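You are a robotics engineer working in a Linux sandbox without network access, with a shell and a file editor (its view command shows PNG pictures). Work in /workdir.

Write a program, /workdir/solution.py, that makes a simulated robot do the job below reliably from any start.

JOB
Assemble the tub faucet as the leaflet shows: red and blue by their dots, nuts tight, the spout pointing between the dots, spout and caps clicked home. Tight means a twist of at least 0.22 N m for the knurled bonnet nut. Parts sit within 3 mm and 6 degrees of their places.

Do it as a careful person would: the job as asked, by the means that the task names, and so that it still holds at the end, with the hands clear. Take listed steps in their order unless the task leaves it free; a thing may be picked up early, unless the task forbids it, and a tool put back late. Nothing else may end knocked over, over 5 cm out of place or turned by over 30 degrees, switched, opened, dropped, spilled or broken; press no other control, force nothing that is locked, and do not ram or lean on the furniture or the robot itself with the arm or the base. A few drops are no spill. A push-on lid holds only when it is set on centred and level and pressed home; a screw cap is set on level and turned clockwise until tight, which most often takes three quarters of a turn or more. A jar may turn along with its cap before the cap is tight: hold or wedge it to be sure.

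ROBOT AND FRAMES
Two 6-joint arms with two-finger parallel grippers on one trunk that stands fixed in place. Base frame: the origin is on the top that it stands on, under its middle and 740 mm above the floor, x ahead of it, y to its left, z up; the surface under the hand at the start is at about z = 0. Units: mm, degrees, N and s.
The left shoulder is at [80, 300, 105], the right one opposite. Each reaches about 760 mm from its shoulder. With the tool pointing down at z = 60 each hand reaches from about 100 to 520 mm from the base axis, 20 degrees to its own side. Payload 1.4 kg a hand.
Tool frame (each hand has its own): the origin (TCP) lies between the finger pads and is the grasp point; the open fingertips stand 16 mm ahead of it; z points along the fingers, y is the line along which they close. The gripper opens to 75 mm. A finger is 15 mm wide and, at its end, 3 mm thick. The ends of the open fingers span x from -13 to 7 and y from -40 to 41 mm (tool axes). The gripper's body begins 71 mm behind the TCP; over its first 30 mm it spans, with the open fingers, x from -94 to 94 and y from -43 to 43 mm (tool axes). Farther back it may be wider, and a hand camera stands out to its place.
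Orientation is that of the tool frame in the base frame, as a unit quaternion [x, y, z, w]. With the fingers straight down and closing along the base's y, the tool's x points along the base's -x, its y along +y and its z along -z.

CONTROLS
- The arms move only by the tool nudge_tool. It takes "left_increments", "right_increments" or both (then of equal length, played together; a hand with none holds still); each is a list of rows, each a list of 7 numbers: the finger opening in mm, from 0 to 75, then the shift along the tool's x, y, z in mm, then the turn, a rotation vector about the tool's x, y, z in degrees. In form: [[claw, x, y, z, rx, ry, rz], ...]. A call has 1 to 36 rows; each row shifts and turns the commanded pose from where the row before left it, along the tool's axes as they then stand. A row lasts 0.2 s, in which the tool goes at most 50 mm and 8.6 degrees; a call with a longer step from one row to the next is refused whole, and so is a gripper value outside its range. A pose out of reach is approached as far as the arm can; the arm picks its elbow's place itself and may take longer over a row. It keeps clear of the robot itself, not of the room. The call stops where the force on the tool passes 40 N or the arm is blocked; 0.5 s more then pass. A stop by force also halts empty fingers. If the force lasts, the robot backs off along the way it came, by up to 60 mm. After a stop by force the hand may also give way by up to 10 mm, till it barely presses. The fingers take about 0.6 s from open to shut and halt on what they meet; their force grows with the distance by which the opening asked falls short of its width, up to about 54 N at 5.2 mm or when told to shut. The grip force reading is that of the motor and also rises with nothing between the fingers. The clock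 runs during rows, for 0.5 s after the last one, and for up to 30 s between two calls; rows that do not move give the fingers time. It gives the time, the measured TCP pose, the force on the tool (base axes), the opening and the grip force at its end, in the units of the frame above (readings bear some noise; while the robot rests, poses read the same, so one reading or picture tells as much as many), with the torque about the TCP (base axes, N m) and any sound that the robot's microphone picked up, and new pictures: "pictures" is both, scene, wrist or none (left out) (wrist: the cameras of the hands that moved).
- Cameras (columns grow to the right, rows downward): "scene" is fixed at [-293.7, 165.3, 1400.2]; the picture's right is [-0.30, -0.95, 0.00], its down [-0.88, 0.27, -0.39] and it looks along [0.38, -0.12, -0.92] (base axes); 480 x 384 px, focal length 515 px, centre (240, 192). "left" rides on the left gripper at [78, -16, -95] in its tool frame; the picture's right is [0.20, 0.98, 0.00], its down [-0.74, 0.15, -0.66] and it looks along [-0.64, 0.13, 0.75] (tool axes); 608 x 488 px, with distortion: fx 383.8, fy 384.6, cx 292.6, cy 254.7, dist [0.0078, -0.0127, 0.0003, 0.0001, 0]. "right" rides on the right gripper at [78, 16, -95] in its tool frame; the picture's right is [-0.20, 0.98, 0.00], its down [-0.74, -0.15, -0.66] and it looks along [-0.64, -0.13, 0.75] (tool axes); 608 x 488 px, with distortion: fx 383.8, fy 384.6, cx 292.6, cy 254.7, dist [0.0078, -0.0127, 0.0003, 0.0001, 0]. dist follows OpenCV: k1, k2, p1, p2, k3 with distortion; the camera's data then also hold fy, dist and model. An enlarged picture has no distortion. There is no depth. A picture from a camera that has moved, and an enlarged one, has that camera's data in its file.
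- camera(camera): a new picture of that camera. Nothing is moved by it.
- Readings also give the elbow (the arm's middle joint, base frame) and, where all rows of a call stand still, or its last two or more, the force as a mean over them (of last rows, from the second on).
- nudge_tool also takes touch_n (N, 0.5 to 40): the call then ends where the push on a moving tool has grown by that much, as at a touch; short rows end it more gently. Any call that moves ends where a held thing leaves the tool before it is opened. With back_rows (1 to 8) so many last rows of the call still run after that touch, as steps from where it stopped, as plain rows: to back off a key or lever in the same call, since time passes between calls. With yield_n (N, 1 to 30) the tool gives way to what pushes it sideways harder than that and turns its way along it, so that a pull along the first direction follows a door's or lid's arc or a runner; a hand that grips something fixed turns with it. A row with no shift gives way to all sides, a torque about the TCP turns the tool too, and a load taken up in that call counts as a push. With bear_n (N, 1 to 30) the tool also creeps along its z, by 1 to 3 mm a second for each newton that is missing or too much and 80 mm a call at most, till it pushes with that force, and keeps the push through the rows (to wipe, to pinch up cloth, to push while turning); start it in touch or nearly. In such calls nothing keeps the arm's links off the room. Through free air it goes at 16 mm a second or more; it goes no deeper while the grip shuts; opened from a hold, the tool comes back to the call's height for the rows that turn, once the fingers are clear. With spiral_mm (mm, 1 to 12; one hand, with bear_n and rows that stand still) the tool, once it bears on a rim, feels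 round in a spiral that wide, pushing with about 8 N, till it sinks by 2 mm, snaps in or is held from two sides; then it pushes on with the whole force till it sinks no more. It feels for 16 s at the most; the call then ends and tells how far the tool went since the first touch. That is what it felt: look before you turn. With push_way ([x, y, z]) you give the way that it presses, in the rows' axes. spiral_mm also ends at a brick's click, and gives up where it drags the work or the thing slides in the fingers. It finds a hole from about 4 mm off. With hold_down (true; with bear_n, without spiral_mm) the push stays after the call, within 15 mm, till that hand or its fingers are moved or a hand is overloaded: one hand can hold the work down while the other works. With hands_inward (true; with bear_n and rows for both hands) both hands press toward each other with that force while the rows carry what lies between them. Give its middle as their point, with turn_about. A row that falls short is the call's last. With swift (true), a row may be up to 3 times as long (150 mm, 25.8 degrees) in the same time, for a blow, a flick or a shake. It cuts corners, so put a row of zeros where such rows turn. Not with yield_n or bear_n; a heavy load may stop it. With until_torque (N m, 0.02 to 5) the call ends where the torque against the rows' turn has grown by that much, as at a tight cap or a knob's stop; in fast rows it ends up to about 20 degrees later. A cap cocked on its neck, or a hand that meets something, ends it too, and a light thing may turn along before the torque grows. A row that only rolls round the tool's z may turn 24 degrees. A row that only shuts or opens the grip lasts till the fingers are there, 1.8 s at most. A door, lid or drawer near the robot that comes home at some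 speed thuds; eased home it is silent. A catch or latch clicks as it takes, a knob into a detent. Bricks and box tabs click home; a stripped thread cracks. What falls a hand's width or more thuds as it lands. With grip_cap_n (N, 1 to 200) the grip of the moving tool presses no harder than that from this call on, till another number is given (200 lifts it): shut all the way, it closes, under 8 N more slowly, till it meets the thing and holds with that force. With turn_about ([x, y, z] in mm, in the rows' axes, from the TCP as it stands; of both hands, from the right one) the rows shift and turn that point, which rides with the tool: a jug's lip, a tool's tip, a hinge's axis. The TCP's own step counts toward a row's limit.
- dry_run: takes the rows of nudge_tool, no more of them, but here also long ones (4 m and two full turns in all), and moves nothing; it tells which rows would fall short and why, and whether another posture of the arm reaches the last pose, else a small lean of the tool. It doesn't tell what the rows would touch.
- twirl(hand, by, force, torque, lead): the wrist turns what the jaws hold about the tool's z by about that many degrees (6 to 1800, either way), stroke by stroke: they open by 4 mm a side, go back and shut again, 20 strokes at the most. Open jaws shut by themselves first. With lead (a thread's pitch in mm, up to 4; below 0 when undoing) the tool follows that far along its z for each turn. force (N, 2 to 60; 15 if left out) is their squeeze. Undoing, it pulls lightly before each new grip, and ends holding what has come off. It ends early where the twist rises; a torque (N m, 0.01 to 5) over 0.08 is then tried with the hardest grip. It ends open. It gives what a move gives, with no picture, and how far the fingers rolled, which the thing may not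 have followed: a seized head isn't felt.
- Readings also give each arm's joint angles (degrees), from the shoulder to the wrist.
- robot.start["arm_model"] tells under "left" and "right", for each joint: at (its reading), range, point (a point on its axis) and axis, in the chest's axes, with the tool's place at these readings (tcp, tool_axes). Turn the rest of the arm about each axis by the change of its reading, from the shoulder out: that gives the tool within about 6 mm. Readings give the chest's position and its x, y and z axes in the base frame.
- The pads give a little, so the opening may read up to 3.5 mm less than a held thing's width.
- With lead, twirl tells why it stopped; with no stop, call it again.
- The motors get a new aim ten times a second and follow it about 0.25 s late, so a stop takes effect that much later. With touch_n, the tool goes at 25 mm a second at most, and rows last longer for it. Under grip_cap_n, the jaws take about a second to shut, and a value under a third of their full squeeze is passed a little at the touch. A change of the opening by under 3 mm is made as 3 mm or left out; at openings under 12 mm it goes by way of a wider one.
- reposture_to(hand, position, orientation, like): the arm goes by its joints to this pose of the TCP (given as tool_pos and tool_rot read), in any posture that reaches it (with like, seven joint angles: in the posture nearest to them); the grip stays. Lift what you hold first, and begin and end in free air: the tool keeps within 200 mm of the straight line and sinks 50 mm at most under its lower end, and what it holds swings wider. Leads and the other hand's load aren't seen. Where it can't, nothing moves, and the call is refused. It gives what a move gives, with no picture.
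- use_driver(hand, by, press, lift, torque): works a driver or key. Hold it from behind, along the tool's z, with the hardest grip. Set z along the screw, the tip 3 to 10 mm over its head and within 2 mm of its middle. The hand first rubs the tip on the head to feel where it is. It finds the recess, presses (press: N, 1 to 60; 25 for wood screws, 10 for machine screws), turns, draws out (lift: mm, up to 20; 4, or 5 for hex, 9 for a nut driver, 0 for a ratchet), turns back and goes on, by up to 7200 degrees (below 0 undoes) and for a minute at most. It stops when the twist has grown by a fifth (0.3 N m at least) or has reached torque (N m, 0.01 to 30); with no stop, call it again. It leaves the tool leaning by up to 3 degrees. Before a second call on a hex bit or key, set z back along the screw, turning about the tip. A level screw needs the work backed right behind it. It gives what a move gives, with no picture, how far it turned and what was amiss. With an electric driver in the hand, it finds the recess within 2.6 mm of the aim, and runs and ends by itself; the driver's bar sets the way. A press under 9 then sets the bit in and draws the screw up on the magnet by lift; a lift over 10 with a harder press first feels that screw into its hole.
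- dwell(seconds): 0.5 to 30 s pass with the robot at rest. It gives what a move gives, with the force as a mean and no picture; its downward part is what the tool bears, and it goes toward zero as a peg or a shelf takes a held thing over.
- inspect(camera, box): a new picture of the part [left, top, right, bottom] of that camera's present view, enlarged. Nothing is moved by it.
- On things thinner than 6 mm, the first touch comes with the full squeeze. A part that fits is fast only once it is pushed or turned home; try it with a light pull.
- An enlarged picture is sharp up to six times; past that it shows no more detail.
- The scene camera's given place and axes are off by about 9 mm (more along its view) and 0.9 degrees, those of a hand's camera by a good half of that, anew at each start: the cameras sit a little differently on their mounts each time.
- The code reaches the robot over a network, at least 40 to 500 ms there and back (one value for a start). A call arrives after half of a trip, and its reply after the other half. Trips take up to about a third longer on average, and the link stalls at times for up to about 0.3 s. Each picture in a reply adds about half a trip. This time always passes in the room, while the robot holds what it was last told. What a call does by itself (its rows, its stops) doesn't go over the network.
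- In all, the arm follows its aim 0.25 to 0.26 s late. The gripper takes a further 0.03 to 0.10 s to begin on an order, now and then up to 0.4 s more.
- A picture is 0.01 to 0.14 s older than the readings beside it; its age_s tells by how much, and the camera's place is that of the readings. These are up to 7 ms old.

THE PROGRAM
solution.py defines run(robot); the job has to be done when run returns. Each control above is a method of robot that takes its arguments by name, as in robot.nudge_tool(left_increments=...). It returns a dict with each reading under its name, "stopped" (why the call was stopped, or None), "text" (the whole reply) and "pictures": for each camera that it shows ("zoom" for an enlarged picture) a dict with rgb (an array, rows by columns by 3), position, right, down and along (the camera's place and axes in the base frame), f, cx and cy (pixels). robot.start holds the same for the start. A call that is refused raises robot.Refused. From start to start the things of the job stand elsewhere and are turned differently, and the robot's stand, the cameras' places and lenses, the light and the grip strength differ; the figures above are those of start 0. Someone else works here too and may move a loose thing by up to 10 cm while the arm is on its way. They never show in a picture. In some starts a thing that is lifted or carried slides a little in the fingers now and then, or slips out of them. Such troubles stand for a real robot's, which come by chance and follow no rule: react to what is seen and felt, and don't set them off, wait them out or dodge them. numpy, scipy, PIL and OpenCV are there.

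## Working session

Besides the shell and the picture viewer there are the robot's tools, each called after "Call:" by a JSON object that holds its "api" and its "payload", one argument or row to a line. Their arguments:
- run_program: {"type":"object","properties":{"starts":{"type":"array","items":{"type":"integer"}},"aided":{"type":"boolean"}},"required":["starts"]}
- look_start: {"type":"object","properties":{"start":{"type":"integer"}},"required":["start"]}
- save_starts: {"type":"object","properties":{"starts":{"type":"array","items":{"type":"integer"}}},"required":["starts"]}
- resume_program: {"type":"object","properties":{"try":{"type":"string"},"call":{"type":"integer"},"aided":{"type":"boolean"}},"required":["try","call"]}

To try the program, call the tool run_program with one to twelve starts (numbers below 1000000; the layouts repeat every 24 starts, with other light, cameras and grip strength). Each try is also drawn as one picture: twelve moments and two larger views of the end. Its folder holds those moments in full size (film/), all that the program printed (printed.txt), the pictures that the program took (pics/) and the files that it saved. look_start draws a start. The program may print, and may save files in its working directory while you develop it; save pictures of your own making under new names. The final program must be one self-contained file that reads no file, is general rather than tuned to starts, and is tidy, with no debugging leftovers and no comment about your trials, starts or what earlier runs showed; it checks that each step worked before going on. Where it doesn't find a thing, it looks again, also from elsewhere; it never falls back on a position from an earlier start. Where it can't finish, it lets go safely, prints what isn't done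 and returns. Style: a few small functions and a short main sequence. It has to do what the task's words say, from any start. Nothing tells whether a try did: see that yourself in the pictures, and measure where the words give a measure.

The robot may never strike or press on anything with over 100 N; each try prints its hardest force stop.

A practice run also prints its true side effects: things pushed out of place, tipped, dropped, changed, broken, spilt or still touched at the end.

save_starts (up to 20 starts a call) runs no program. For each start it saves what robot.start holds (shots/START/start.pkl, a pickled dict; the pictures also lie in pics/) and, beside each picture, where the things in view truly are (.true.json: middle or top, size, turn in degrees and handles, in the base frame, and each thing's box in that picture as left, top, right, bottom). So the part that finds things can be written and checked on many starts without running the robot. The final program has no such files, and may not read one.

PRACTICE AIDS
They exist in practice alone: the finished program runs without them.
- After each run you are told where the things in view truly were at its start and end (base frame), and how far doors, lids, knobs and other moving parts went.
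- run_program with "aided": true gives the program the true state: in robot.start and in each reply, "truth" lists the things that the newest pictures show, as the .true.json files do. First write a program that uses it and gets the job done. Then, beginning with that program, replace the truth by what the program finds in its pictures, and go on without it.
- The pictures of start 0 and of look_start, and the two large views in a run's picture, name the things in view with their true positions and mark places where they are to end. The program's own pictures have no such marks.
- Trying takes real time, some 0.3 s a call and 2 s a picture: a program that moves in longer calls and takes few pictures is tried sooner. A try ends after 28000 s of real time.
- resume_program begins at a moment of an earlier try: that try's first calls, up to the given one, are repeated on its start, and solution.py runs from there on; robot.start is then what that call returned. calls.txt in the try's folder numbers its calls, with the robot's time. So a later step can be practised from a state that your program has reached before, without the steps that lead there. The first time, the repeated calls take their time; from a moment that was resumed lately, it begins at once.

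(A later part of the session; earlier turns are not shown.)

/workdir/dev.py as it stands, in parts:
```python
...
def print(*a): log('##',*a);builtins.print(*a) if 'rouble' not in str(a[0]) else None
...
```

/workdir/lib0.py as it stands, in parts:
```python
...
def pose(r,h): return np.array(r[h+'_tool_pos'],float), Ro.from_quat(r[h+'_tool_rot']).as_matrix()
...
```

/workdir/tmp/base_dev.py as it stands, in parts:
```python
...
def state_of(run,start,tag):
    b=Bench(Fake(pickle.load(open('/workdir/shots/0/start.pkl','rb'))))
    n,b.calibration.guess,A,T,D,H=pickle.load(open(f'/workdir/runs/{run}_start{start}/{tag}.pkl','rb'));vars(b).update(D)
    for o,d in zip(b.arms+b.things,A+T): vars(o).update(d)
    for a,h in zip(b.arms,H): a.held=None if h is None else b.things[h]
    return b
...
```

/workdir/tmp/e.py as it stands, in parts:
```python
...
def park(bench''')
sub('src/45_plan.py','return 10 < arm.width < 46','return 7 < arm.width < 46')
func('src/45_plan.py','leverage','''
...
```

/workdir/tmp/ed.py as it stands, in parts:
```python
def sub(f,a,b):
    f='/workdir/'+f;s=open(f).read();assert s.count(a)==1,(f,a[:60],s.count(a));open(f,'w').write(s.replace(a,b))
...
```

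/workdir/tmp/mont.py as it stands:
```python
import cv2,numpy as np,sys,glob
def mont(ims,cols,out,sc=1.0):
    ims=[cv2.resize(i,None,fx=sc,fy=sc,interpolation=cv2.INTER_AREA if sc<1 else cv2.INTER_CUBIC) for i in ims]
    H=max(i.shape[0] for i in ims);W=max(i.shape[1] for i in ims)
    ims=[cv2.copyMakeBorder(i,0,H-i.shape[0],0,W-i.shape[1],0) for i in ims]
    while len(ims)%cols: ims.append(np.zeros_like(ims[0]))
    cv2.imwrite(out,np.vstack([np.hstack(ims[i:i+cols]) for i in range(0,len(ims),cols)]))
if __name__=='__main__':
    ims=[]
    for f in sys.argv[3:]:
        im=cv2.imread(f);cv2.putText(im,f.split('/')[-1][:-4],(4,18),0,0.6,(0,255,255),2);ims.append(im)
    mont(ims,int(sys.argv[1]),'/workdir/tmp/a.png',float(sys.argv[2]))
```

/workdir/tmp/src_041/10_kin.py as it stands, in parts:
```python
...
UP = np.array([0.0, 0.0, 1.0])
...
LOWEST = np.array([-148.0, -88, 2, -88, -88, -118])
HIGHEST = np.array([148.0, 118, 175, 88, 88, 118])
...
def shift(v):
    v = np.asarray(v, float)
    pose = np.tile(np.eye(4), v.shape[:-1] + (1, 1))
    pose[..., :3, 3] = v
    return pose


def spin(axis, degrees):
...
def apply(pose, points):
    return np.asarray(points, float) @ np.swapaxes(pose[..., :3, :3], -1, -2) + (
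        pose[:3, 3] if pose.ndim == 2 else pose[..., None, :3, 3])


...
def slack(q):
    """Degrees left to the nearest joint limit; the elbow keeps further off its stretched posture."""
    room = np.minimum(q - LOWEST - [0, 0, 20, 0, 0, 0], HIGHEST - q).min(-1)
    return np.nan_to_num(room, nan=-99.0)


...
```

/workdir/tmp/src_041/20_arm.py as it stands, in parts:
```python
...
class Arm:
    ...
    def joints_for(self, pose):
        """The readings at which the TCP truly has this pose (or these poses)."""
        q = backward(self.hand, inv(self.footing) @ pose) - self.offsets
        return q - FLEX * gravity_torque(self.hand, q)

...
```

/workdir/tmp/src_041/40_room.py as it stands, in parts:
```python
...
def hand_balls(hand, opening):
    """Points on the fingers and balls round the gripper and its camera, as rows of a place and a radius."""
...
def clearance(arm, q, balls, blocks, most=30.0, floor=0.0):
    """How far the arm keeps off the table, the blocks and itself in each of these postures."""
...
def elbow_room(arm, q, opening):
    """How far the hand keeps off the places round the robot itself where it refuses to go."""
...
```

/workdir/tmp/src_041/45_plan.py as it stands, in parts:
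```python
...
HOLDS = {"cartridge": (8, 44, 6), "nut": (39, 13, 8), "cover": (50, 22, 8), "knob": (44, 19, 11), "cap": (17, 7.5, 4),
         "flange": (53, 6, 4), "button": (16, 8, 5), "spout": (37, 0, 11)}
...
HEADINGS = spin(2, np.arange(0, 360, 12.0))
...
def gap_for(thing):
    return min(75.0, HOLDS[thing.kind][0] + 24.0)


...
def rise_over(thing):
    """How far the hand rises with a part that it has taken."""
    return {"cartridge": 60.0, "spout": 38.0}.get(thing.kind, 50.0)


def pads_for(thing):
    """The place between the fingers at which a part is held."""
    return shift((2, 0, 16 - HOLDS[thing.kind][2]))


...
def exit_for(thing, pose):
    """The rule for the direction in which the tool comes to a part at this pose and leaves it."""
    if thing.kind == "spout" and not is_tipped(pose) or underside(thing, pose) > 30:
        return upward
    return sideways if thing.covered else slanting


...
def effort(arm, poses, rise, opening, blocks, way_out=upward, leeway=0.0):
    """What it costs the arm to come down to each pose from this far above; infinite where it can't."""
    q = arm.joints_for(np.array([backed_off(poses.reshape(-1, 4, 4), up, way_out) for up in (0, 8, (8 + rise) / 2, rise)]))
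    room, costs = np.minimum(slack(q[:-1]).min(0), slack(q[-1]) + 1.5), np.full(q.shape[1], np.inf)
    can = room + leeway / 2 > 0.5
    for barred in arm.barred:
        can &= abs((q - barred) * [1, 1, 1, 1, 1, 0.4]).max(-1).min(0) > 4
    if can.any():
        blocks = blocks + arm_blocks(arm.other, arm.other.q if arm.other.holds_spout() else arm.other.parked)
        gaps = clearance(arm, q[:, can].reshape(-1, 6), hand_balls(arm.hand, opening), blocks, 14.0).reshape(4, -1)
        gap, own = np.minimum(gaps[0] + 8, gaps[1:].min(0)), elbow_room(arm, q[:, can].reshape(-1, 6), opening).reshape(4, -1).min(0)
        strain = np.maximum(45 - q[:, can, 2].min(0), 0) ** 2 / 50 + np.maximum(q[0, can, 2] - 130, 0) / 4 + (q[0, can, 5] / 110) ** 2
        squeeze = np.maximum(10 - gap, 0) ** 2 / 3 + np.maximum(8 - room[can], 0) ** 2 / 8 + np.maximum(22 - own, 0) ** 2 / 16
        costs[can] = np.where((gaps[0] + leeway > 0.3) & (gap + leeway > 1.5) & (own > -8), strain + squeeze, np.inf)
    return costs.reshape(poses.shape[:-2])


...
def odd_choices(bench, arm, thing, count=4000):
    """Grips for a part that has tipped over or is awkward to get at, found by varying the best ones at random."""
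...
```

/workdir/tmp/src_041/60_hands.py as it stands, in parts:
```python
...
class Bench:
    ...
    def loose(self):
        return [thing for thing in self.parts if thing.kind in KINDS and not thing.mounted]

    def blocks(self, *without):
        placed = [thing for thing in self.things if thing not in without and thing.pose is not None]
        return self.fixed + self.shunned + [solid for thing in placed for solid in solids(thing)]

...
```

```bash
cd /workdir && cat src/40_room.py && cat tmp/base_dev.py && head -12 runs/041_start94/log.txt | cut -c1-250
```

```text
# ---------------------------------------------------------------- the room that the arms move in


def block(pose, size, radius=0.0):
    """A box that stands on a pose, with its sides padded by a radius."""
    return inv(pose @ shift((0, 0, size[2] / 2))), np.array(size) / 2, radius


def drum(pose, radius, height):
    return block(pose, (0, 0, height), radius)


def on_arch(bend):
    return shift(ARCH_MIDDLE) @ spin(0, bend) @ shift((0, ARCH_RADIUS, 0))


def spout_solids(pose):
    pieces = [block(pose @ on_arch(bend) @ shift((0, 0, -16)), (*np.multiply(ribbon(np.radians(bend)), 2), 32))
              for bend in np.linspace(14, 142, 6)]
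    return pieces + [drum(pose, 20, 37), drum(pose @ shift((*PIN, 105)), 3, 16)]


def deck(pose):
    return block(pose @ shift(FEET * UP), BOARDS["plate"] - FEET * UP)


def solids(thing):
    pose = thing.pose
    if thing.kind == "plate":
        valves = [drum(pose @ shift((x, 0, FEET)), 15.6, RIM - FEET) for x in (-VALVE, VALVE)]
        feet = [block(pose @ shift((x, 0, 0)), (44, 110, FEET)) for x in (-158, 158)]
        return valves + feet + [deck(pose), drum(pose @ shift((*POST, FEET)), 10, POST_TOP - FEET)]
    if thing.kind == "holder":
        return [block(pose, BOARDS["holder"]), block(pose @ shift((0, -70, 0)), (56, 34, 87)), drum(pose @ shift(SEAT), 10, 28)]
    if thing.kind == "spout":
        return spout_solids(pose)
    if thing.kind == "cartridge":
        return [drum(pose, 11, 25), drum(pose, 4, 81)]
    return [drum(pose, thing.radius, thing.height)]


FOOTINGS = [drum(np.eye(4), 50, 60), drum(shift((15, 0, 0)) @ spin(1, -18), 25, 900)] + [
    part for base in BASE.values() for part in (drum(shift(base), 42, 140), block(shift(base), (74, 204, 10)))]
# Rods round the trunk and the arms' feet, each given by its two ends and its radius.
GUARDED = [(np.zeros(3), 22 * UP, 56), (np.array([49, 0, 0]), np.array([-133, 0, 400]), 17)] + [
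    rod for base in BASE.values() for rod in ((base + (7, -81, 40), base + (7, 81, 40), 34), (base, base + 139 * UP, 44))]
# Balls round the arm: the link that carries each, its place there and its radius.
LIMBS = ((2, (0, 0, -130), 42), (2, (0, 0, 0), 50), (3, (0, 0, -190), 45), (3, (0, 0, -125), 42), (3, (0, 0, -60), 42),
         (3, (0, 0, 0), 48), (4, (0, 0, 0), 40), (4, (-60, 0, 0), 47))
HOUSING = np.array([(-44, 0, -95, 32), (-44, 0, -130, 32), (0, 0, -120, 16), (40, -8, -120, 16), (82, -16, -105, 26)], float)


def hand_balls(hand, opening):
    """Points on the fingers and balls round the gripper and its camera, as rows of a place and a radius."""
    points = [(x, y, -64, 4) for x in np.linspace(-90, 3, 5) for y in np.linspace(-40, 40, 5)]
    for z, rear in ((16, -3), (8, -8), (-2, -14), (-14, -25), (-28, -40), (-40, -66), (-52, -94)):
        across = np.linspace(rear, 7, int((7 - rear) / 22) + 2)
        points += [(x, side * (opening / 2 + y), z, 0) for x in across for side in (-1, 1) for y in (0, 9.5 - 0.41 * z)]
    return np.vstack([points, HOUSING * [1, np.sign(BASE[hand][1]), 1, 1]])


def distance(solid, points):
    frame, half, radius = solid
    x, y, z = np.moveaxis(abs(apply(frame, points)) - half, -1, 0)
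    flat = np.hypot(np.maximum(x, 0), np.maximum(y, 0)) + np.minimum(np.maximum(x, y), 0) - radius
    return np.hypot(np.maximum(flat, 0), np.maximum(z, 0)) + np.minimum(np.maximum(flat, z), 0)


def arm_balls(arm, q, balls):
    """Where the balls of the hand, then those of the arm, are in these postures; their radii; the upper arm."""
    frames = [arm.footing @ frame for frame in chain(arm.hand, q + arm.offsets + FLEX * gravity_torque(arm.hand, q))]
    limbs = [apply(frames[link], [place]) for link, place, _ in LIMBS]
    radii = np.r_[balls[:, 3], [radius for _, _, radius in LIMBS]]
    return np.concatenate([apply(frames[6], balls[:, :3])] + limbs, -2), radii, drum(frames[2] @ shift((0, 0, -264)), 28, 264)


def clearance(arm, q, balls, blocks, most=30.0, floor=0.0):
    """How far the arm keeps off the table, the blocks and itself in each of these postures."""
    points, radii, upper_arm = arm_balls(arm, q, balls)
    gaps = np.minimum(points[..., 2] - floor, most + radii)
    gaps[:, :len(balls)] = np.minimum(gaps[:, :len(balls)], distance(upper_arm, points[:, :len(balls)]))
    low, high = points.min(0) - radii[:, None] - most, points.max(0) + radii[:, None] + most
    for solid in blocks:
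        near = distance(solid, (low + high) / 2) < norm(high - low, axis=1) / 2
        if near.any():
            gaps[:, near] = np.minimum(gaps[:, near], distance(solid, points[:, near]))
    return (gaps - radii).min(1)


def elbow_room(arm, q, opening):
    """How far the hand keeps off the places round the robot itself where it refuses to go."""
    frames, side = chain(arm.hand, q), np.sign(BASE[arm.hand][1])
    half = np.array([(-2, opening / 2 + 14, 5, 11), (-75, 45, -62, 25), (-12, 38, -57, 32)])
    balls = np.vstack([half, half * [1, -1, 1, 1], (84, -18 * side, -108, 21)])
    points, gaps = apply(frames[6], balls[:, :3]), []
    shoulder, elbow = frames[1][:, None, :3, 3], frames[2][:, None, :3, 3]
    for a, b, radius in GUARDED + [(shoulder, shoulder + UP, 48), (shoulder, elbow, 35)]:
        share = np.clip(((points - a) * (b - a)).sum(-1) / ((b - a) ** 2).sum(-1), 0, 1)
        gaps.append(norm(points - a - share[..., None] * (b - a), axis=-1) - radius - balls[:, 3])
    return np.min(gaps, (0, 2))


def arm_blocks(arm, q):
    """What an arm in this posture puts in the other one's way."""
    points, radii, upper_arm = arm_balls(arm, q, np.array([(-35, 0, -30, 55), (-44, 0, -85, 70), (70, 0, -108, 45)], float))
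    load = spout_solids(arm.tcp() @ arm.held.hold) if arm.holds_spout() else []
    return load + [(*upper_arm[:2], 45)] + [drum(shift(point - r * UP), r + 10, 2 * r) for point, r in zip(points, radii)]


def stopovers(arm, ends):
    """Postures that may serve on a way between two others: above and behind both ends, and at random between them."""
    poses = arm.pose_at(ends)
    nodes = [arm.joints_for(lifted) for rise in (30, 60, 100) for lifted in
             (shift(rise * UP) @ poses, poses @ shift(-rise * UP), shift(rise * UP) @ poses @ spin(1, -rise / 4))]
    nodes += [ends + np.array(way) * rise for rise in (8, 18, 32) for way in ((0, -1, 0, 0, 0, 0), (0, -1, 0.7, 0, 0, 0))]
    dice = np.random.default_rng(int(abs(ends).sum() * 1000))
    between = ends[0] + dice.uniform(-0.2, 1.2, (150, 1)) * (ends[1] - ends[0]) + [0, -16, -3, -4, 0, 0]
    nodes = np.vstack(nodes + [between + dice.normal(size=(150, 6)) * [14, 12, 14, 14, 10, 25]])
    return nodes[(slack(nodes) > 0) & (nodes[:, 2] < max(130, *ends[:, 2]))]


def escape(arm, q, balls, blocks):
    """Postures that lead in small steps from a cramped one up into free air."""
    dice, nodes = np.random.default_rng(0), [q]
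    for stride in np.linspace(1, 3, 12):
        tried = np.clip(nodes[-1] + dice.uniform(-stride, stride, (200, 6)) * [2, 2, 2, 3, 3, 5], LOWEST + 1, HIGHEST - 1)
        room = np.minimum(clearance(arm, tried, balls, blocks), elbow_room(arm, tried, arm.opening))
        nodes.append(tried[(room + 0.05 * forward(arm.hand, tried)[:, 2, 3]).argmax()])
    return nodes[1:]


def shortest(nodes, passable):
    """The shortest chain of passable legs from the first node to the second, or None."""
    lengths, checked = norm((nodes[:, None] - nodes) * [1, 1, 1, 0.5, 0.4, 0.2], axis=2) + 12, set()
    for _ in range(300):
        far, before = dijkstra(lengths, indices=0, return_predecessors=True)
        if np.isinf(far[1]):
            return None
        legs = [(before[1], 1)]
        while legs[0][0]:
            legs.insert(0, (before[legs[0][0]], legs[0][0]))
        for leg in legs:
            if leg not in checked and not passable(*nodes[list(leg)]):
                lengths[leg] = lengths[leg[::-1]] = 0
                break
            checked.add(leg)
        else:
            return [nodes[end] for _, end in legs]


def route(arm, goal, balls, blocks):
    """Postures by way of which the arm gets to a goal; it keeps the further off things the further it is from both ends."""
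    ends = np.array([arm.q, goal])
    room, places = clearance(arm, ends, balls, blocks) - 2.5, forward(arm.hand, ends)[:, :3, 3]
    own = min(elbow_room(arm, ends, arm.opening).min() - 3, 12)

    def free(q):
        away = norm(forward(arm.hand, q)[:, None, :3, 3] - places, axis=2)
        gaps = clearance(arm, q, balls, blocks, floor=np.clip(2 * growth * (away.min(1, keepdims=True) - 70), 0, 60))
        wanted = np.minimum((room + growth * np.maximum(away - grace, 0)).min(1), margin)
        return (gaps > wanted) & (elbow_room(arm, q, arm.opening) > own)

    def passable(start, end):
        return free(np.linspace(start, end, 3 * arm.count(start, end) + 4)).all()

    for margin, growth, grace in ((24, 0.25, 0), (20, 0.25, 55), (10, 0.1, 90), (3, 0.05, 120)):
        if passable(*ends):
            return [goal]
        nodes = np.vstack([escape(arm, end, balls, blocks) for end in ends if grace] + [stopovers(arm, ends)])
        way = shortest(np.vstack([ends, nodes[free(nodes)][:60 + grace // 3]]), passable)
        if way:
            return way
    arm.barred.append(goal)
    raise Trouble(f"the {arm.hand} arm finds no free way")
import os,glob,sys
os.environ['OMP_NUM_THREADS']='1';os.environ['OPENBLAS_NUM_THREADS']='1'
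import pickle,time,json
for _f in sorted(glob.glob('/workdir/src/*.py')): exec(compile(open(_f).read(),_f,'exec'))
np.set_printoptions(precision=2,suppress=True,linewidth=170)
sys.path.insert(0,'/workdir/tmp')
from mont import mont
class Fake:
    def __init__(s,start): s.start=start
def load_survey(run):
    start,out=pickle.load(open(f'/workdir/runs/{run}/survey.pkl','rb'))
    rb=Fake(start);arms=[Arm(rb,h) for h in BASE];views=[];truth={};arms[0].other,arms[1].other=arms[::-1]
    for t in start.get('truth',[]): truth[(t['name'],tuple(t['centre']))]=t
    for aims,r in out:
        for t in r.get('truth',[]): truth[(t['name'],tuple(t['centre']))]=t
        for a in arms: a.aim=aims[a.hand];a.note(r)
        for a in arms: views.append(a.view(r['pictures'][a.hand]))
    return arms,views,list(truth.values())
def load_dense(run,arms):
    _,V=pickle.load(open(f'/workdir/runs/{run}/views.pkl','rb'));views=[]
    for h,aim,r in V:
        a=[x for x in arms if x.hand==h][0];a.aim=aim;a.note(r);views.append(a.view(r['pictures'][h]))
    return views
RUNS=(0,1,3,5,6,8,11,13,17,20,22,23)
KIND={'valve cartridge':'cartridge','valve cover':'cover','crystal knob':'knob','spout flange':'flange','knurled bonnet nut':'nut','index cap':'cap','diverter button':'button','arched spout':'spout','spout holder':'holder','faucet deck plate':'plate'}
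def true_pose(t):
    T=shift(np.array(t['centre'])*[1,1,0])@spin(2,t['yaw'])
    return T@shift(SEAT) if t['name']=='arched spout' else T
def calibrated(s,fresh=False):
    arms,views,truth=load_survey(f'008_start{s}');c=Calibration(arms);f=f'/workdir/tmp/cal{s}.pkl'
    if fresh or not os.path.exists(f):
        spots=c.begin(views);pickle.dump((c.guess,c.matches,c.marks,spots),open(f,'wb'))
    else:
        c.views=views;c.guess,c.matches,c.marks,spots=pickle.load(open(f,'rb'));c.cameras(c.guess)
        for v in views: v.place()
    return c,spots,truth
def draw(v,shape,pose,im=None,sc=1):
    im=cv2.resize(v.rgb[...,::-1],None,fx=sc,fy=sc,interpolation=cv2.INTER_CUBIC) if im is None else im
    for p in outline(shape,pose,v)[1]: cv2.circle(im,tuple(((p+.5)*sc-.5).round().astype(int)),1 if sc>1 else 0,(0,255,255),-1)
    return im
def load_close(s,arms):
    import re
    L=[l for l in open(f'/workdir/runs/010_start{s}/log.txt') if not l.startswith(' ')]
    F=sorted(glob.glob(f'/workdir/runs/010_start{s}/pics/*_zoom.png'));views=[]
    for l,f in zip(L,F):
        h='left' if ' left ' in l else 'right';a=[x for x in arms if x.hand==h][0]
        aim,d,_=[np.array(x.split(),float) for x in re.findall(r'\[(.*?)\]',l)]
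        n=int(f.split('/')[-1][:3])-1;f=f'/workdir/runs/010_start{s}/pics/{n:03d}_{h}'
        p=json.load(open(f+'.json'));p['rgb']=cv2.imread(f+'.png')[...,::-1];a.aim=aim;a.width=75.;views.append(a.view(p));views[-1].name=l.split(h)[0].strip()
    return views
def rigid(A,B):
    a,b=A.mean(0),B.mean(0);H=(A-a).T@(B-b);T=spin(2,np.degrees(np.arctan2(H[0,1]-H[1,0],H[0,0]+H[1,1])));T[:2,3]=(b-apply(T,a))[:2];return T
def align(views,truth):
    P=[t for t in truth if KIND.get(t['name']) in('cap','nut','cover','flange','button','cartridge','knob') and not t['tilt']]
    T=np.eye(4)
    for r in(16,0,0):
        out=[]
        for t in P:
            S=SHAPES[KIND[t['name']]];p0=T@true_pose(t);vs=sorted([v for v in views if v.shows(v.project(p0[:3,3]))],key=lambda v:norm(v.eye-p0[:3,3]))[:7]
            if r and KIND[t['name']] not in('cap','nut','cartridge'): continue
            b=max(((rating(a),p) for x in np.arange(-r,r+1,16) for y in np.arange(-r,r+1,16) for p,a in[fit(S,shift([x,y,0])@p0,vs,[10,10,6,0,0,0],(12,9,6,4,2,1.5,1))]),key=lambda t:t[0])
            out.append((t,b[1],b[0],len(vs)))
        A=np.array([true_pose(o[0])[:3,3] for o in out]);B=np.array([o[1][:3,3] for o in out]);k=np.array([o[2]>.25 for o in out])
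        for lim in(12,6,4):
            T=rigid(A[k],B[k]);e=B-apply(T,A);k2=k&(norm(e[:,:2],axis=1)<lim);k=k2 if k2.sum()>2 else k
    return T,out,e
_view=Arm.view
def _v(self,picture):
    v=_view(self,picture);v.q=backward(self.hand,picture_pose(picture)@inv(self.given_mount));v.sign=self.aim-v.q;return v
Arm.view=_v
def all_truth(s):
    T={}
    for f in glob.glob(f'/workdir/shots/{s}/pics/*.true.json'):
        for t in json.load(open(f))['things']: T[(t['name'],tuple(t['centre']))]=t
    if s in RUNS:
        st,out=pickle.load(open(f'/workdir/runs/008_start{s}/survey.pkl','rb'))
        for _,r in out:
            for t in r.get('truth',[]): T[(t['name'],tuple(t['centre']))]=t
    return list(T.values())
def run_views(run,pkl='found'):
    rb=Fake(pickle.load(open('/workdir/shots/0/start.pkl','rb')));b=Bench(rb)
    n,b.calibration.guess,A,T,b.fixed,H=pickle.load(open(f'/workdir/runs/{run}/{pkl}.pkl','rb'))
    for o,d in zip(b.arms+b.things,A+T): vars(o).update(d)
    def get(f,width=60.):
        f=f if '/' in f else f'/workdir/runs/{run}/pics/{f}'
        p=json.load(open(f+'.json'));p['rgb']=cv2.imread(f+'.png')[...,::-1];a=b.arms['right' in f.split('/')[-1]]
        a.aim=backward(a.hand,picture_pose(p)@inv(a.given_mount));a.width=width;v=a.view(p);v.hues=hues(v);v.name=f.split('/')[-1];return v
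    return b,get,[f[:-4] for f in sorted(glob.glob(f'/workdir/runs/{run}/pics/*t.png'))]
def crop(v,c,r=80,sc=4,shape=None,pose=None):
    im=cv2.resize(v.rgb[...,::-1],None,fx=sc,fy=sc,interpolation=cv2.INTER_CUBIC)
    if shape is not None: im=draw(v,shape,pose,im,sc)
    x,y=(v.project(c)*sc).astype(int);im=cv2.copyMakeBorder(im,*[r*sc]*4,0);return im[y:y+2*r*sc,x:x+2*r*sc]
class V2(View):
    def __init__(s,f):
        d=pickle.load(open(f,'rb'));s.body=[];vars(s).update(d);s.rgb=cv2.imdecode(d['png'],1);s.room=hand_mask(s,3,False)
        s.arm=type('A',(),{'tint':d['tint']});s.hues=hues(s)
def state_of(run,start,tag):
    b=Bench(Fake(pickle.load(open('/workdir/shots/0/start.pkl','rb'))))
    n,b.calibration.guess,A,T,D,H=pickle.load(open(f'/workdir/runs/{run}_start{start}/{tag}.pkl','rb'));vars(b).update(D)
    for o,d in zip(b.arms+b.things,A+T): vars(o).update(d)
    for a,h in zip(b.arms,H): a.held=None if h is None else b.things[h]
    return b
def lean_of(g): return round(float(np.degrees(np.arctan2(-g[2,0],-g[2,2]))))
def tilt_of(P): return round(float(np.degrees(np.arccos(np.clip(P[2,2],-1,1)))))
def layout(n):
    d=[d for d in sorted(glob.glob('/workdir/runs/0[23]*_start*/find_things.pkl')) if int(d.split('start')[1].split('/')[0])%24==n and '026'<=d[14:17]<='033'][-1]
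    b=state_of(d[14:17],d.split('start')[1].split('/')[0],'find_things')
    for a in b.arms: a.q=a.aim=a.parked
    return b
STEP find_things
 found car .50/2 car .42/1 nut .59/2 nut .54/2 cov .42/1 cov .38/2 kno .32/2 kno .28/2 cap .54/2 cap .46/1 fla .55/1 spo .43/1 but .24/2 hol .36/2 pla .56/1 
  [23] looked at [305.6 416.8  94.5] ['l292', 'l288', 'l291']
 found car .54/1 car .23/1 nut .59/2 nut .51/3 cov .44/1 cov .38/2 kno .34/2 kno .28/2 cap .51/2 cap .46/2 fla .56/2 spo .40/1 but .17/213 hol .39/1 pla .49/1 
SAVED find_things 46 t 145.0 cpu 14 MB 276
STEP put_on_red_cartridge
 plan red cartridge left lean 8.0 at [315.8 261.8  -0.1] relay None
  [50] settle 0.55 moved [-0.1  0.5 -0.5] 0.0 err [-0.3 -0.7 -1.1] yaw 0.0 -94.0
  [61] inhand 0.74 [308.7 264.  101.2] tilt 0.3 tcp in part 52.3 w 6.6 err [ 0.7 -0.   1.2] true tilt 1
  [64] inhand 0.72 [425.8  71.4 119.5] tilt 0.9 tcp in part 52.4 w 6.6 err [-0.2 -1.6  0.5] true tilt 1
  sight [408.4  87.4  50.5] moved [-0.5 -1.1] aside [ 17.1 -17.7] rated [0.46, 0.18, 0.21, 0.17, 0.2]
  [76] bear 7 [409.8  87.7  54.4] miss [ 1.4  0.3 -8.5] F [4.3, -2.9, 4.0] -0.06 w 6.6
```

```bash
cd /workdir && cat > tmp/m16.py <<'EOF'
exec(open('/workdir/tmp/base_dev.py').read())
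b=state_of('041','94','put_on_red_cartridge');th=b.things[1];b.arms[1].q=b.arms[1].parked
print(th.pose[:3,3],th.pose[:3,2],b.holder.pose[:3,3],b.spout.pose[:3,3],[ (t.name,t.pose[:2,3].round()) for t in b.loose() if norm(t.pose[:2,3]-th.pose[:2,3])<170])
P0=th.pose.copy();rng=np.random.default_rng(1)
for k in range(8):
    th.pose=shift(np.r_[rng.normal(size=2)*2*(k>0),0])@P0
    t=time.time();o=odd_choices(b,b.arms[0],th)
    print(th.pose[:2,3],len(o),[round(x[0],1) for x in o[:2]],round(time.time()-t,1),end=' ')
    if o:
        w=o[0][2];p=th.pose@w;q=b.arms[0].joints_for(p);print('z',p[:3,2],'q',q.round(),'slack',slack(q).round(1),'own',elbow_room(b.arms[0],q[None],gap_for(th)).round(1),'at',apply(w,(2,0,10)).round(),end='')
    print()
print(LOWEST,HIGHEST)
EOF
python3 tmp/m16.py; grep -h "plan blue cartridge\|no hand gets hold of the blue" runs/0[234]*_start{22,46,70,94}/log.txt | head -20; grep -n "def slack" -A4 src/10_kin.py
```

```text
[134.74 398.7   10.53] [0.93 0.37 0.  ] [306.07 417.76  -1.61] [362.73 429.26  18.67] [('blue cartridge', array([135., 399.])), ('button', array([ -1., 371.]))]
[134.74 398.7 ] 0 [] 6.3 
[135.4 396.1] 0 [] 5.2 
[136.55 399.6 ] 0 [] 6.3 
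[133.67 399.87] 0 [] 6.2 
[135.47 399.29] 0 [] 6.0 
[134.8 399.8] 1 [np.float64(51.8)] 6.1 z [-0.01 -0.23 -0.97] q [  67.  -13.  141.   61.    5. -117.] slack 1.0 own [8.2] at [ 0.  0. 57.]
[133.27 398.38] 0 [] 6.0 
[133.78 399.9 ] 0 [] 6.3 
[-148.  -88.    2.  -88.  -88. -118.] [148. 118. 175.  88.  88. 118.]
 plan blue cartridge left lean 108.0 at [135.1 399.7  10.9] relay None
 plan blue cartridge left lean 90.0 at [396.5 240.5  11. ] relay None
 plan blue cartridge left lean 97.0 at [425.2 242.3   9.5] relay None
 plan blue cartridge left lean 90.0 at [396.8 240.3  11. ] relay None
 plan blue cartridge left lean 90.0 at [397.6 240.9  11. ] relay None
 plan blue cartridge left lean 90.0 at [396.7 241.3  11. ] relay None
 plan blue cartridge left lean 90.0 at [406.7 242.6   9.6] relay None
 plan blue cartridge left lean 90.0 at [397.3 242.   11. ] relay None
 plan blue cartridge left lean 90.0 at [397.4 240.   11. ] relay None
 plan blue cartridge left lean 90.0 at [396.  249.    9.7] relay None
 plan blue cartridge left lean 90.0 at [396.5 238.8  11. ] relay None
 plan blue cartridge left lean 90.0 at [394.9 247.6  11.3] relay None
 plan blue cartridge left lean 76.0 at [337.6 239.5  11. ] relay None
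 plan blue cartridge left lean 115.0 at [133.5 401.8  10.8] relay None
 plan blue cartridge left lean 90.0 at [397.7 238.7  11. ] relay None
 plan blue cartridge left lean 90.0 at [399.7 239.3  11. ] relay None
 plan blue cartridge left lean 90.0 at [399.8 240.8  11. ] relay None
 plan blue cartridge left lean 90.0 at [398.2 243.   11. ] relay None
 plan blue cartridge left lean 90.0 at [397.8 241.2  11. ] relay None
 plan blue cartridge left lean 90.0 at [396.3 240.4  11. ] relay None
91:def slack(q):
92-    """Degrees left to the nearest joint limit; the elbow keeps further off its stretched posture."""
93-    room = np.minimum(q - LOWEST - [0, 0, 20, 0, 0, 0], HIGHEST - q).min(-1)
94-    return np.nan_to_num(room, nan=-99.0)
95-
```

```bash
cd /workdir && cat > tmp/m17.py <<'EOF'
exec(open('/workdir/tmp/base_dev.py').read())
for run,s in (('041','94'),('037','70'),('030','46')):
  b=state_of(run,s,'put_on_red_cartridge');th=b.things[1];b.arms[1].q=b.arms[1].parked
  print(run,th.pose[:3,3],th.pose[:3,2],b.holder.pose[:3,3],b.holder.pose[:2,0],b.arms[0].offsets)
  for arm in b.arms:
    rng=np.random.default_rng(0);N=60000;pads=pads_for(th)
    z=rng.uniform(30,76,N);hd=rng.uniform(0,360,N);le=rng.uniform(0,360,N);sk=rng.uniform(-40,40,N)
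    ways=spin(2,hd)@shift(np.outer(z,UP))@spin(1,le)@spin(2,sk)@inv(pads)
    P=th.pose@ways;k=P[:,2,2]<-.4;ways,P,z=ways[k],P[k],z[k]
    q=arm.joints_for(P);k=slack(q)>.5;print(arm.hand,len(P),'reach',k.sum());ways,P,q,z=ways[k],P[k],q[k],z[k]
    if not len(q): continue
    g=clearance(arm,q,hand_balls(arm.hand,32),b.bench.blocks() if 0 else b.blocks(),14.);o=elbow_room(arm,q,32)
    k=(g>.3)&(o>-8);print(' clear',(g>.3).sum(),'own',(o>-8).sum(),'both',k.sum())
    ways,P,q,z,g,o=ways[k],P[k],q[k],z[k],g[k],o[k]
    for rise,wo in((60,slanting),(60,upward),(30,slanting),(30,upward)):
        e=effort(arm,P,rise,32,b.blocks(),wo);print('  ',rise,wo.__name__,np.isfinite(e).sum(),np.sort(e)[:3].round(1))
    for i in np.argsort(e)[:4]: print('    ',P[i,:3,2],q[i].round(),'z',z[i].round(),'g',g[i].round(1),'own',o[i].round(1),'skew',ways[i,2,1].round(2),e[i].round(1))
EOF
python3 tmp/m17.py
```

```text
041 [134.74 398.7   10.53] [0.93 0.37 0.  ] [306.07 417.76  -1.61] [ 0.2  -0.98] [ 0.   -0.23 -0.39  4.02 -1.21  1.27]
left 13763 reach 8521
 clear 76 own 5134 both 24
   60 slanting 20 [13.6 15.8 22. ]
   60 upward 24 [14.5 19.3 22.1]
   30 slanting 22 [13.6 15.8 22. ]
   30 upward 24 [14.5 19.3 22.1]
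     [ 0.54 -0.16 -0.83] [ 69. -24. 148.  49.  35.  75.] z 57.0 g 1.4 own 12.4 skew 0.52 14.5
     [ 0.61 -0.17 -0.77] [ 72. -22. 148.  48.  40.  78.] z 66.0 g 1.2 own 10.6 skew 0.52 19.3
     [ 0.68 -0.17 -0.72] [ 79. -20. 149.  50.  45.  83.] z 60.0 g 0.7 own 6.7 skew 0.48 22.1
     [ 0.51 -0.08 -0.85] [ 64. -28. 149.  45.  30.  65.] z 61.0 g 2.2 own 2.9 skew 0.45 29.6
right 13763 reach 458
 clear 0 own 153 both 0
   60 slanting 0 []
   60 upward 0 []
   30 slanting 0 []
   30 upward 0 []
037 [134.6  400.23  10.45] [0.94 0.34 0.  ] [305.99 419.21  -1.41] [ 0.2  -0.98] [ 0.   -0.24 -0.05  3.64 -1.14  1.04]
left 13763 reach 8596
 clear 78 own 5189 both 24
   60 slanting 19 [10.4 11.7 16.2]
   60 upward 23 [11.3 16.3 18. ]
   30 slanting 21 [10.4 11.7 16.2]
   30 upward 23 [11.3 16.3 18. ]
     [ 0.53 -0.17 -0.83] [ 69. -23. 147.  50.  35.  77.] z 57.0 g 1.3 own 15.5 skew 0.52 11.3
     [ 0.67 -0.19 -0.72] [ 79. -19. 148.  51.  45.  86.] z 60.0 g 0.6 own 10.1 skew 0.48 16.3
     [ 0.61 -0.19 -0.77] [ 72. -20. 147.  49.  40.  80.] z 66.0 g 1.1 own 13.9 skew 0.52 18.0
     [ 0.51 -0.09 -0.85] [ 64. -28. 149.  45.  31.  67.] z 61.0 g 2.1 own 5.7 skew 0.45 23.2
right 13763 reach 451
 clear 0 own 156 both 0
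   60 slanting 0 []
   60 upward 0 []
   30 slanting 0 []
   30 upward 0 []
030 [133.51 401.83  10.79] [0.96 0.27 0.  ] [306.3  418.17  -1.28] [ 0.19 -0.98] [ 0.   -0.16 -0.29  3.92 -1.16  2.09]
left 13763 reach 8719
 clear 102 own 5211 both 32
   60 slanting 30 [7.6 7.8 9.5]
   60 upward 32 [ 8.6  9.7 13.7]
   30 slanting 30 [7.6 7.8 9.5]
   30 upward 32 [ 8.6  9.7 13.7]
     [ 0.52 -0.21 -0.83] [ 68. -21. 146.  52.  35.  81.] z 57.0 g 1.6 own 20.8 skew 0.52 8.6
     [ 0.66 -0.24 -0.72] [ 78. -17. 147.  54.  45.  90.] z 60.0 g 0.9 own 15.6 skew 0.48 9.7
     [ 0.56 -0.2  -0.8 ] [ 74. -21. 147.  53.  37.  79.] z 48.0 g 0.6 own 11.3 skew 0.42 13.7
     [ 0.59 -0.23 -0.77] [ 71. -19. 146.  51.  40.  84.] z 66.0 g 1.4 own 19.1 skew 0.52 16.1
right 13763 reach 488
 clear 0 own 169 both 0
   60 slanting 0 []
   60 upward 0 []
   30 slanting 0 []
   30 upward 0 []
```

```bash
cd /workdir && cat > tmp/m18.py <<'EOF'
exec(open('/workdir/tmp/base_dev.py').read())
b=state_of('041','94','put_on_red_cartridge');thing=b.things[1];b.arms[1].q=b.arms[1].parked;arm=b.arms[0];bench=b;count=4000
dice, pads, height = np.random.default_rng(0), pads_for(thing), HOLDS[thing.kind][1]
places = HEADINGS @ shift(np.outer((0.75, 1, 1.3, 1.65)[:4 if thing.kind == "cartridge" else 2], height * UP))[:, None]
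ways = (places[:, :, None] @ spin(1, np.arange(0, 360, 10)) @ inv(pads)).reshape(-1, 4, 4)
spread = np.array([[6], [10], [20 * (thing.kind == "cartridge")]])
ways = ways[(thing.pose @ ways)[:, 2, 2] < -0.4];print(len(ways))
for leeway, share in ((12, 1.0), (6, 0.6), (2, 0.3), (0, 0.15)):
    heading, lean, skew = dice.normal(size=(3, count)) * spread * share
    ways = spin(2, heading) @ dice.choice(ways, count) @ pads @ spin(1, lean) @ spin(2, skew) @ inv(pads)
    poses, off_axis = thing.pose @ ways, np.degrees(np.arccos(np.clip(-ways[:, 2, 2], -1, 1)))
    e=costs = effort(arm, poses, rise_over(thing), gap_for(thing), bench.blocks(), exit_for(thing, thing.pose), leeway)
    costs = costs+10 + 16 * (1 + poses[:, 2, 2]) + np.maximum(off_axis - 50, 0) / 2
    costs += np.where(abs(ways[:, 2, 1]) < 0.65, 12 * ways[:, 2, 1] ** 2, np.inf)
    kept = np.argsort(costs)[:min(100, np.isfinite(costs).sum())]
    print(leeway,np.isfinite(costs).sum())
    for i in kept[[0,1,2,30,60,-1]] if len(kept)>60 else kept[:4]:
        q=arm.joints_for(poses[i])[None];print('  ',poses[i,:3,2],q.round(),'z',apply(ways[i],(2,0,10))[2].round(),'g',clearance(arm,q,hand_balls('left',32),b.blocks(),14.),'tab',clearance(arm,q,hand_balls('left',32),[],14.),'own',elbow_room(arm,q,32).round(),'skew',ways[i,2,1].round(2),e[i].round(1),costs[i].round(1))
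    ways = ways[kept]
    if not len(ways): break
EOF
python3 tmp/m18.py
```

```text
1016
12 340
   [-0.12 -0.41 -0.91] [[  68.   -1.  134.   69.    3. -112.]] z 44.0 g [-3.21] tab [-3.21] own [17.] skew -0.33 13.3 38.5
   [-0.25 -0.41 -0.88] [[  61.    5.  128.   72.   -0. -117.]] z 57.0 g [-3.83] tab [-3.83] own [37.] skew -0.35 19.7 41.9
   [-0.08 -0.27 -0.96] [[  64.   -9.  138.   64.    3. -118.]] z 57.0 g [-0.71] tab [-0.71] own [16.] skew -0.33 16.3 43.2
   [ 0.33 -0.5  -0.8 ] [[ 70.   8. 129.  63.  30.  51.]] z 44.0 g [-6.05] tab [-6.05] own [26.] skew 0.01 21.8 58.6
   [ 0.37 -0.56 -0.74] [[ 73.  10. 129.  68.  32.  68.]] z 33.0 g [-6.99] tab [-6.99] own [30.] skew 0.21 29.7 68.2
   [ 0.4  -0.57 -0.71] [[ 72.  21. 121.  65.  35.  27.]] z 73.0 g [-7.45] tab [-7.45] own [46.] skew -0.45 36.8 78.6
6 1314
   [-0.26 -0.37 -0.89] [[  60.    4.  128.   71.   -1. -113.]] z 57.0 g [-3.58] tab [-3.58] own [37.] skew -0.44 13.7 36.6
   [-0.16 -0.41 -0.9 ] [[  65.    4.  130.   69.    3. -108.]] z 57.0 g [-3.51] tab [-3.51] own [29.] skew -0.44 11.9 37.2
   [-0.08 -0.42 -0.9 ] [[  68.    2.  132.   68.    5. -106.]] z 57.0 g [-3.18] tab [-3.18] own [22.] skew -0.42 10.4 37.4
   [-0.02 -0.38 -0.92] [[  70.   -2.  135.   65.    7. -105.]] z 57.0 g [-2.34] tab [-2.34] own [14.] skew -0.42 12.3 41.0
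   [-0.15 -0.34 -0.93] [[  65.   -5.  136.   68.    1. -119.]] z 44.0 g [-2.16] tab [-2.16] own [17.] skew -0.29 18.7 43.2
   [-0.24 -0.46 -0.86] [[  62.    8.  127.   74.    1. -118.]] z 57.0 g [-4.55] tab [-4.55] own [39.] skew -0.3 24.2 45.9
2 38
   [-0.08 -0.33 -0.94] [[  67.   -4.  135.   65.    4. -108.]] z 57.0 g [-1.62] tab [-1.62] own [17.] skew -0.44 8.2 36.0
   [-0.07 -0.32 -0.94] [[  66.   -5.  136.   65.    4. -111.]] z 57.0 g [-1.55] tab [-1.55] own [16.] skew -0.41 8.8 36.3
   [-0.06 -0.33 -0.94] [[  67.   -4.  135.   65.    5. -108.]] z 57.0 g [-1.65] tab [-1.65] own [16.] skew -0.43 8.9 36.8
   [-0.06 -0.29 -0.95] [[  66.   -7.  137.   64.    4. -112.]] z 57.0 g [-1.08] tab [-1.08] own [15.] skew -0.39 9.9 37.6
0 0
```

```bash
cd /workdir && python3 - <<'EOF'
import sys;sys.path.insert(0,'/workdir/tmp')
from ed import *
sub('src/45_plan.py','''        squeeze = np.maximum(10 - gap, 0) ** 2 / 3 + np.maximum(8 - room[can], 0) ** 2 / 8 + np.maximum(22 - own, 0) ** 2 / 16
''','''        squeeze = np.maximum(10 - gap, 0) ** 2 / 3 + np.maximum(8 - room[can], 0) ** 2 / 8 + np.maximum(22 - own, 0) ** 2 / 16
        squeeze += 8 * np.maximum(0.3 - gaps[0], 0)
''')
EOF
cat > tmp/m16.py <<'EOF'
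exec(open('/workdir/tmp/base_dev.py').read())
for run,s in (('041','94'),('037','70')):
  b=state_of(run,s,'put_on_red_cartridge');th=b.things[1];b.arms[1].q=b.arms[1].parked
  P0=th.pose.copy();rng=np.random.default_rng(1)
  for k in range(6):
    th.pose=shift(rng.normal(size=3)*[2,2,.5]*(k>0))@P0
    t=time.time();o=odd_choices(b,b.arms[0],th)
    print(th.pose[:3,3],len(o),[float(round(x[0],1)) for x in o[:1]+o[-1:]],round(time.time()-t,1),end=' ')
    if o:
        w=o[0][2];p=th.pose@w;q=b.arms[0].joints_for(p);print('z',p[:3,2],'q',q.round(),'slack',slack(q).round(1),'own',elbow_room(b.arms[0],q[None],gap_for(th)).round(1),'at',apply(w,(2,0,10))[2].round(),'skew',w[2,1].round(2),end='')
    print()
EOF
python3 tmp/m16.py
```

```text
[134.74 398.7   10.53] 100 [52.0, 54.0] 6.8 z [ 0.42 -0.19 -0.89] q [ 62. -20. 144.  50.  28.  70.] slack 31.3 own [21.5] at 57.0 skew 0.54
[132.13 400.51  10.76] 100 [45.1, 46.6] 5.8 z [-0.   -0.24 -0.97] q [  65.   -9.  138.   60.    6. -115.] slack 2.9 own [16.8] at 73.0 skew -0.37
[133.67 399.87  10.72] 100 [47.4, 52.2] 6.4 z [-0.02 -0.23 -0.97] q [  67.  -12.  140.   61.    5. -115.] slack 3.0 own [8.8] at 57.0 skew -0.35
[135.33 398.76  10.81] 100 [46.8, 54.3] 6.7 z [-0.03 -0.24 -0.97] q [  66.  -12.  140.   62.    5. -116.] slack 1.7 own [10.2] at 57.0 skew -0.34
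[133.27 398.38  10.29] 100 [51.0, 53.2] 6.8 z [-0.   -0.21 -0.98] q [  64.  -11.  139.   59.    6. -115.] slack 2.6 own [14.9] at 73.0 skew -0.39
[135.94 398.78  10.39] 100 [52.3, 54.5] 6.9 z [ 0.42 -0.21 -0.88] q [ 62. -19. 143.  51.  29.  71.] slack 31.6 own [22.] at 57.0 skew 0.55
[134.6  400.23  10.45] 100 [51.1, 53.4] 7.5 z [ 0.42 -0.21 -0.88] q [ 62. -19. 143.  51.  29.  70.] slack 31.8 own [21.9] at 57.0 skew 0.52
[131.99 402.04  10.67] 100 [47.3, 50.0] 6.6 z [ 0.01 -0.24 -0.97] q [  65.  -10.  139.   60.    7. -115.] slack 2.7 own [15.6] at 73.0 skew -0.33
[133.52 401.39  10.63] 100 [50.4, 52.6] 6.4 z [ 0.43 -0.21 -0.88] q [ 63. -18. 143.  51.  29.  70.] slack 31.9 own [20.8] at 57.0 skew 0.49
[135.18 400.29  10.72] 100 [50.1, 52.8] 6.4 z [-0.01 -0.24 -0.97] q [  66.  -12.  140.   61.    6. -116.] slack 1.5 own [9.] at 57.0 skew -0.3
[133.12 399.9   10.21] 100 [51.0, 54.0] 7.1 z [ 0.41 -0.2  -0.89] q [ 62. -19. 144.  51.  28.  70.] slack 31.4 own [22.] at 57.0 skew 0.52
[135.79 400.31  10.3 ] 100 [51.8, 54.8] 6.6 z [ 0.43 -0.2  -0.88] q [ 62. -19. 144.  50.  29.  70.] slack 31.2 own [20.3] at 57.0 skew 0.52
```

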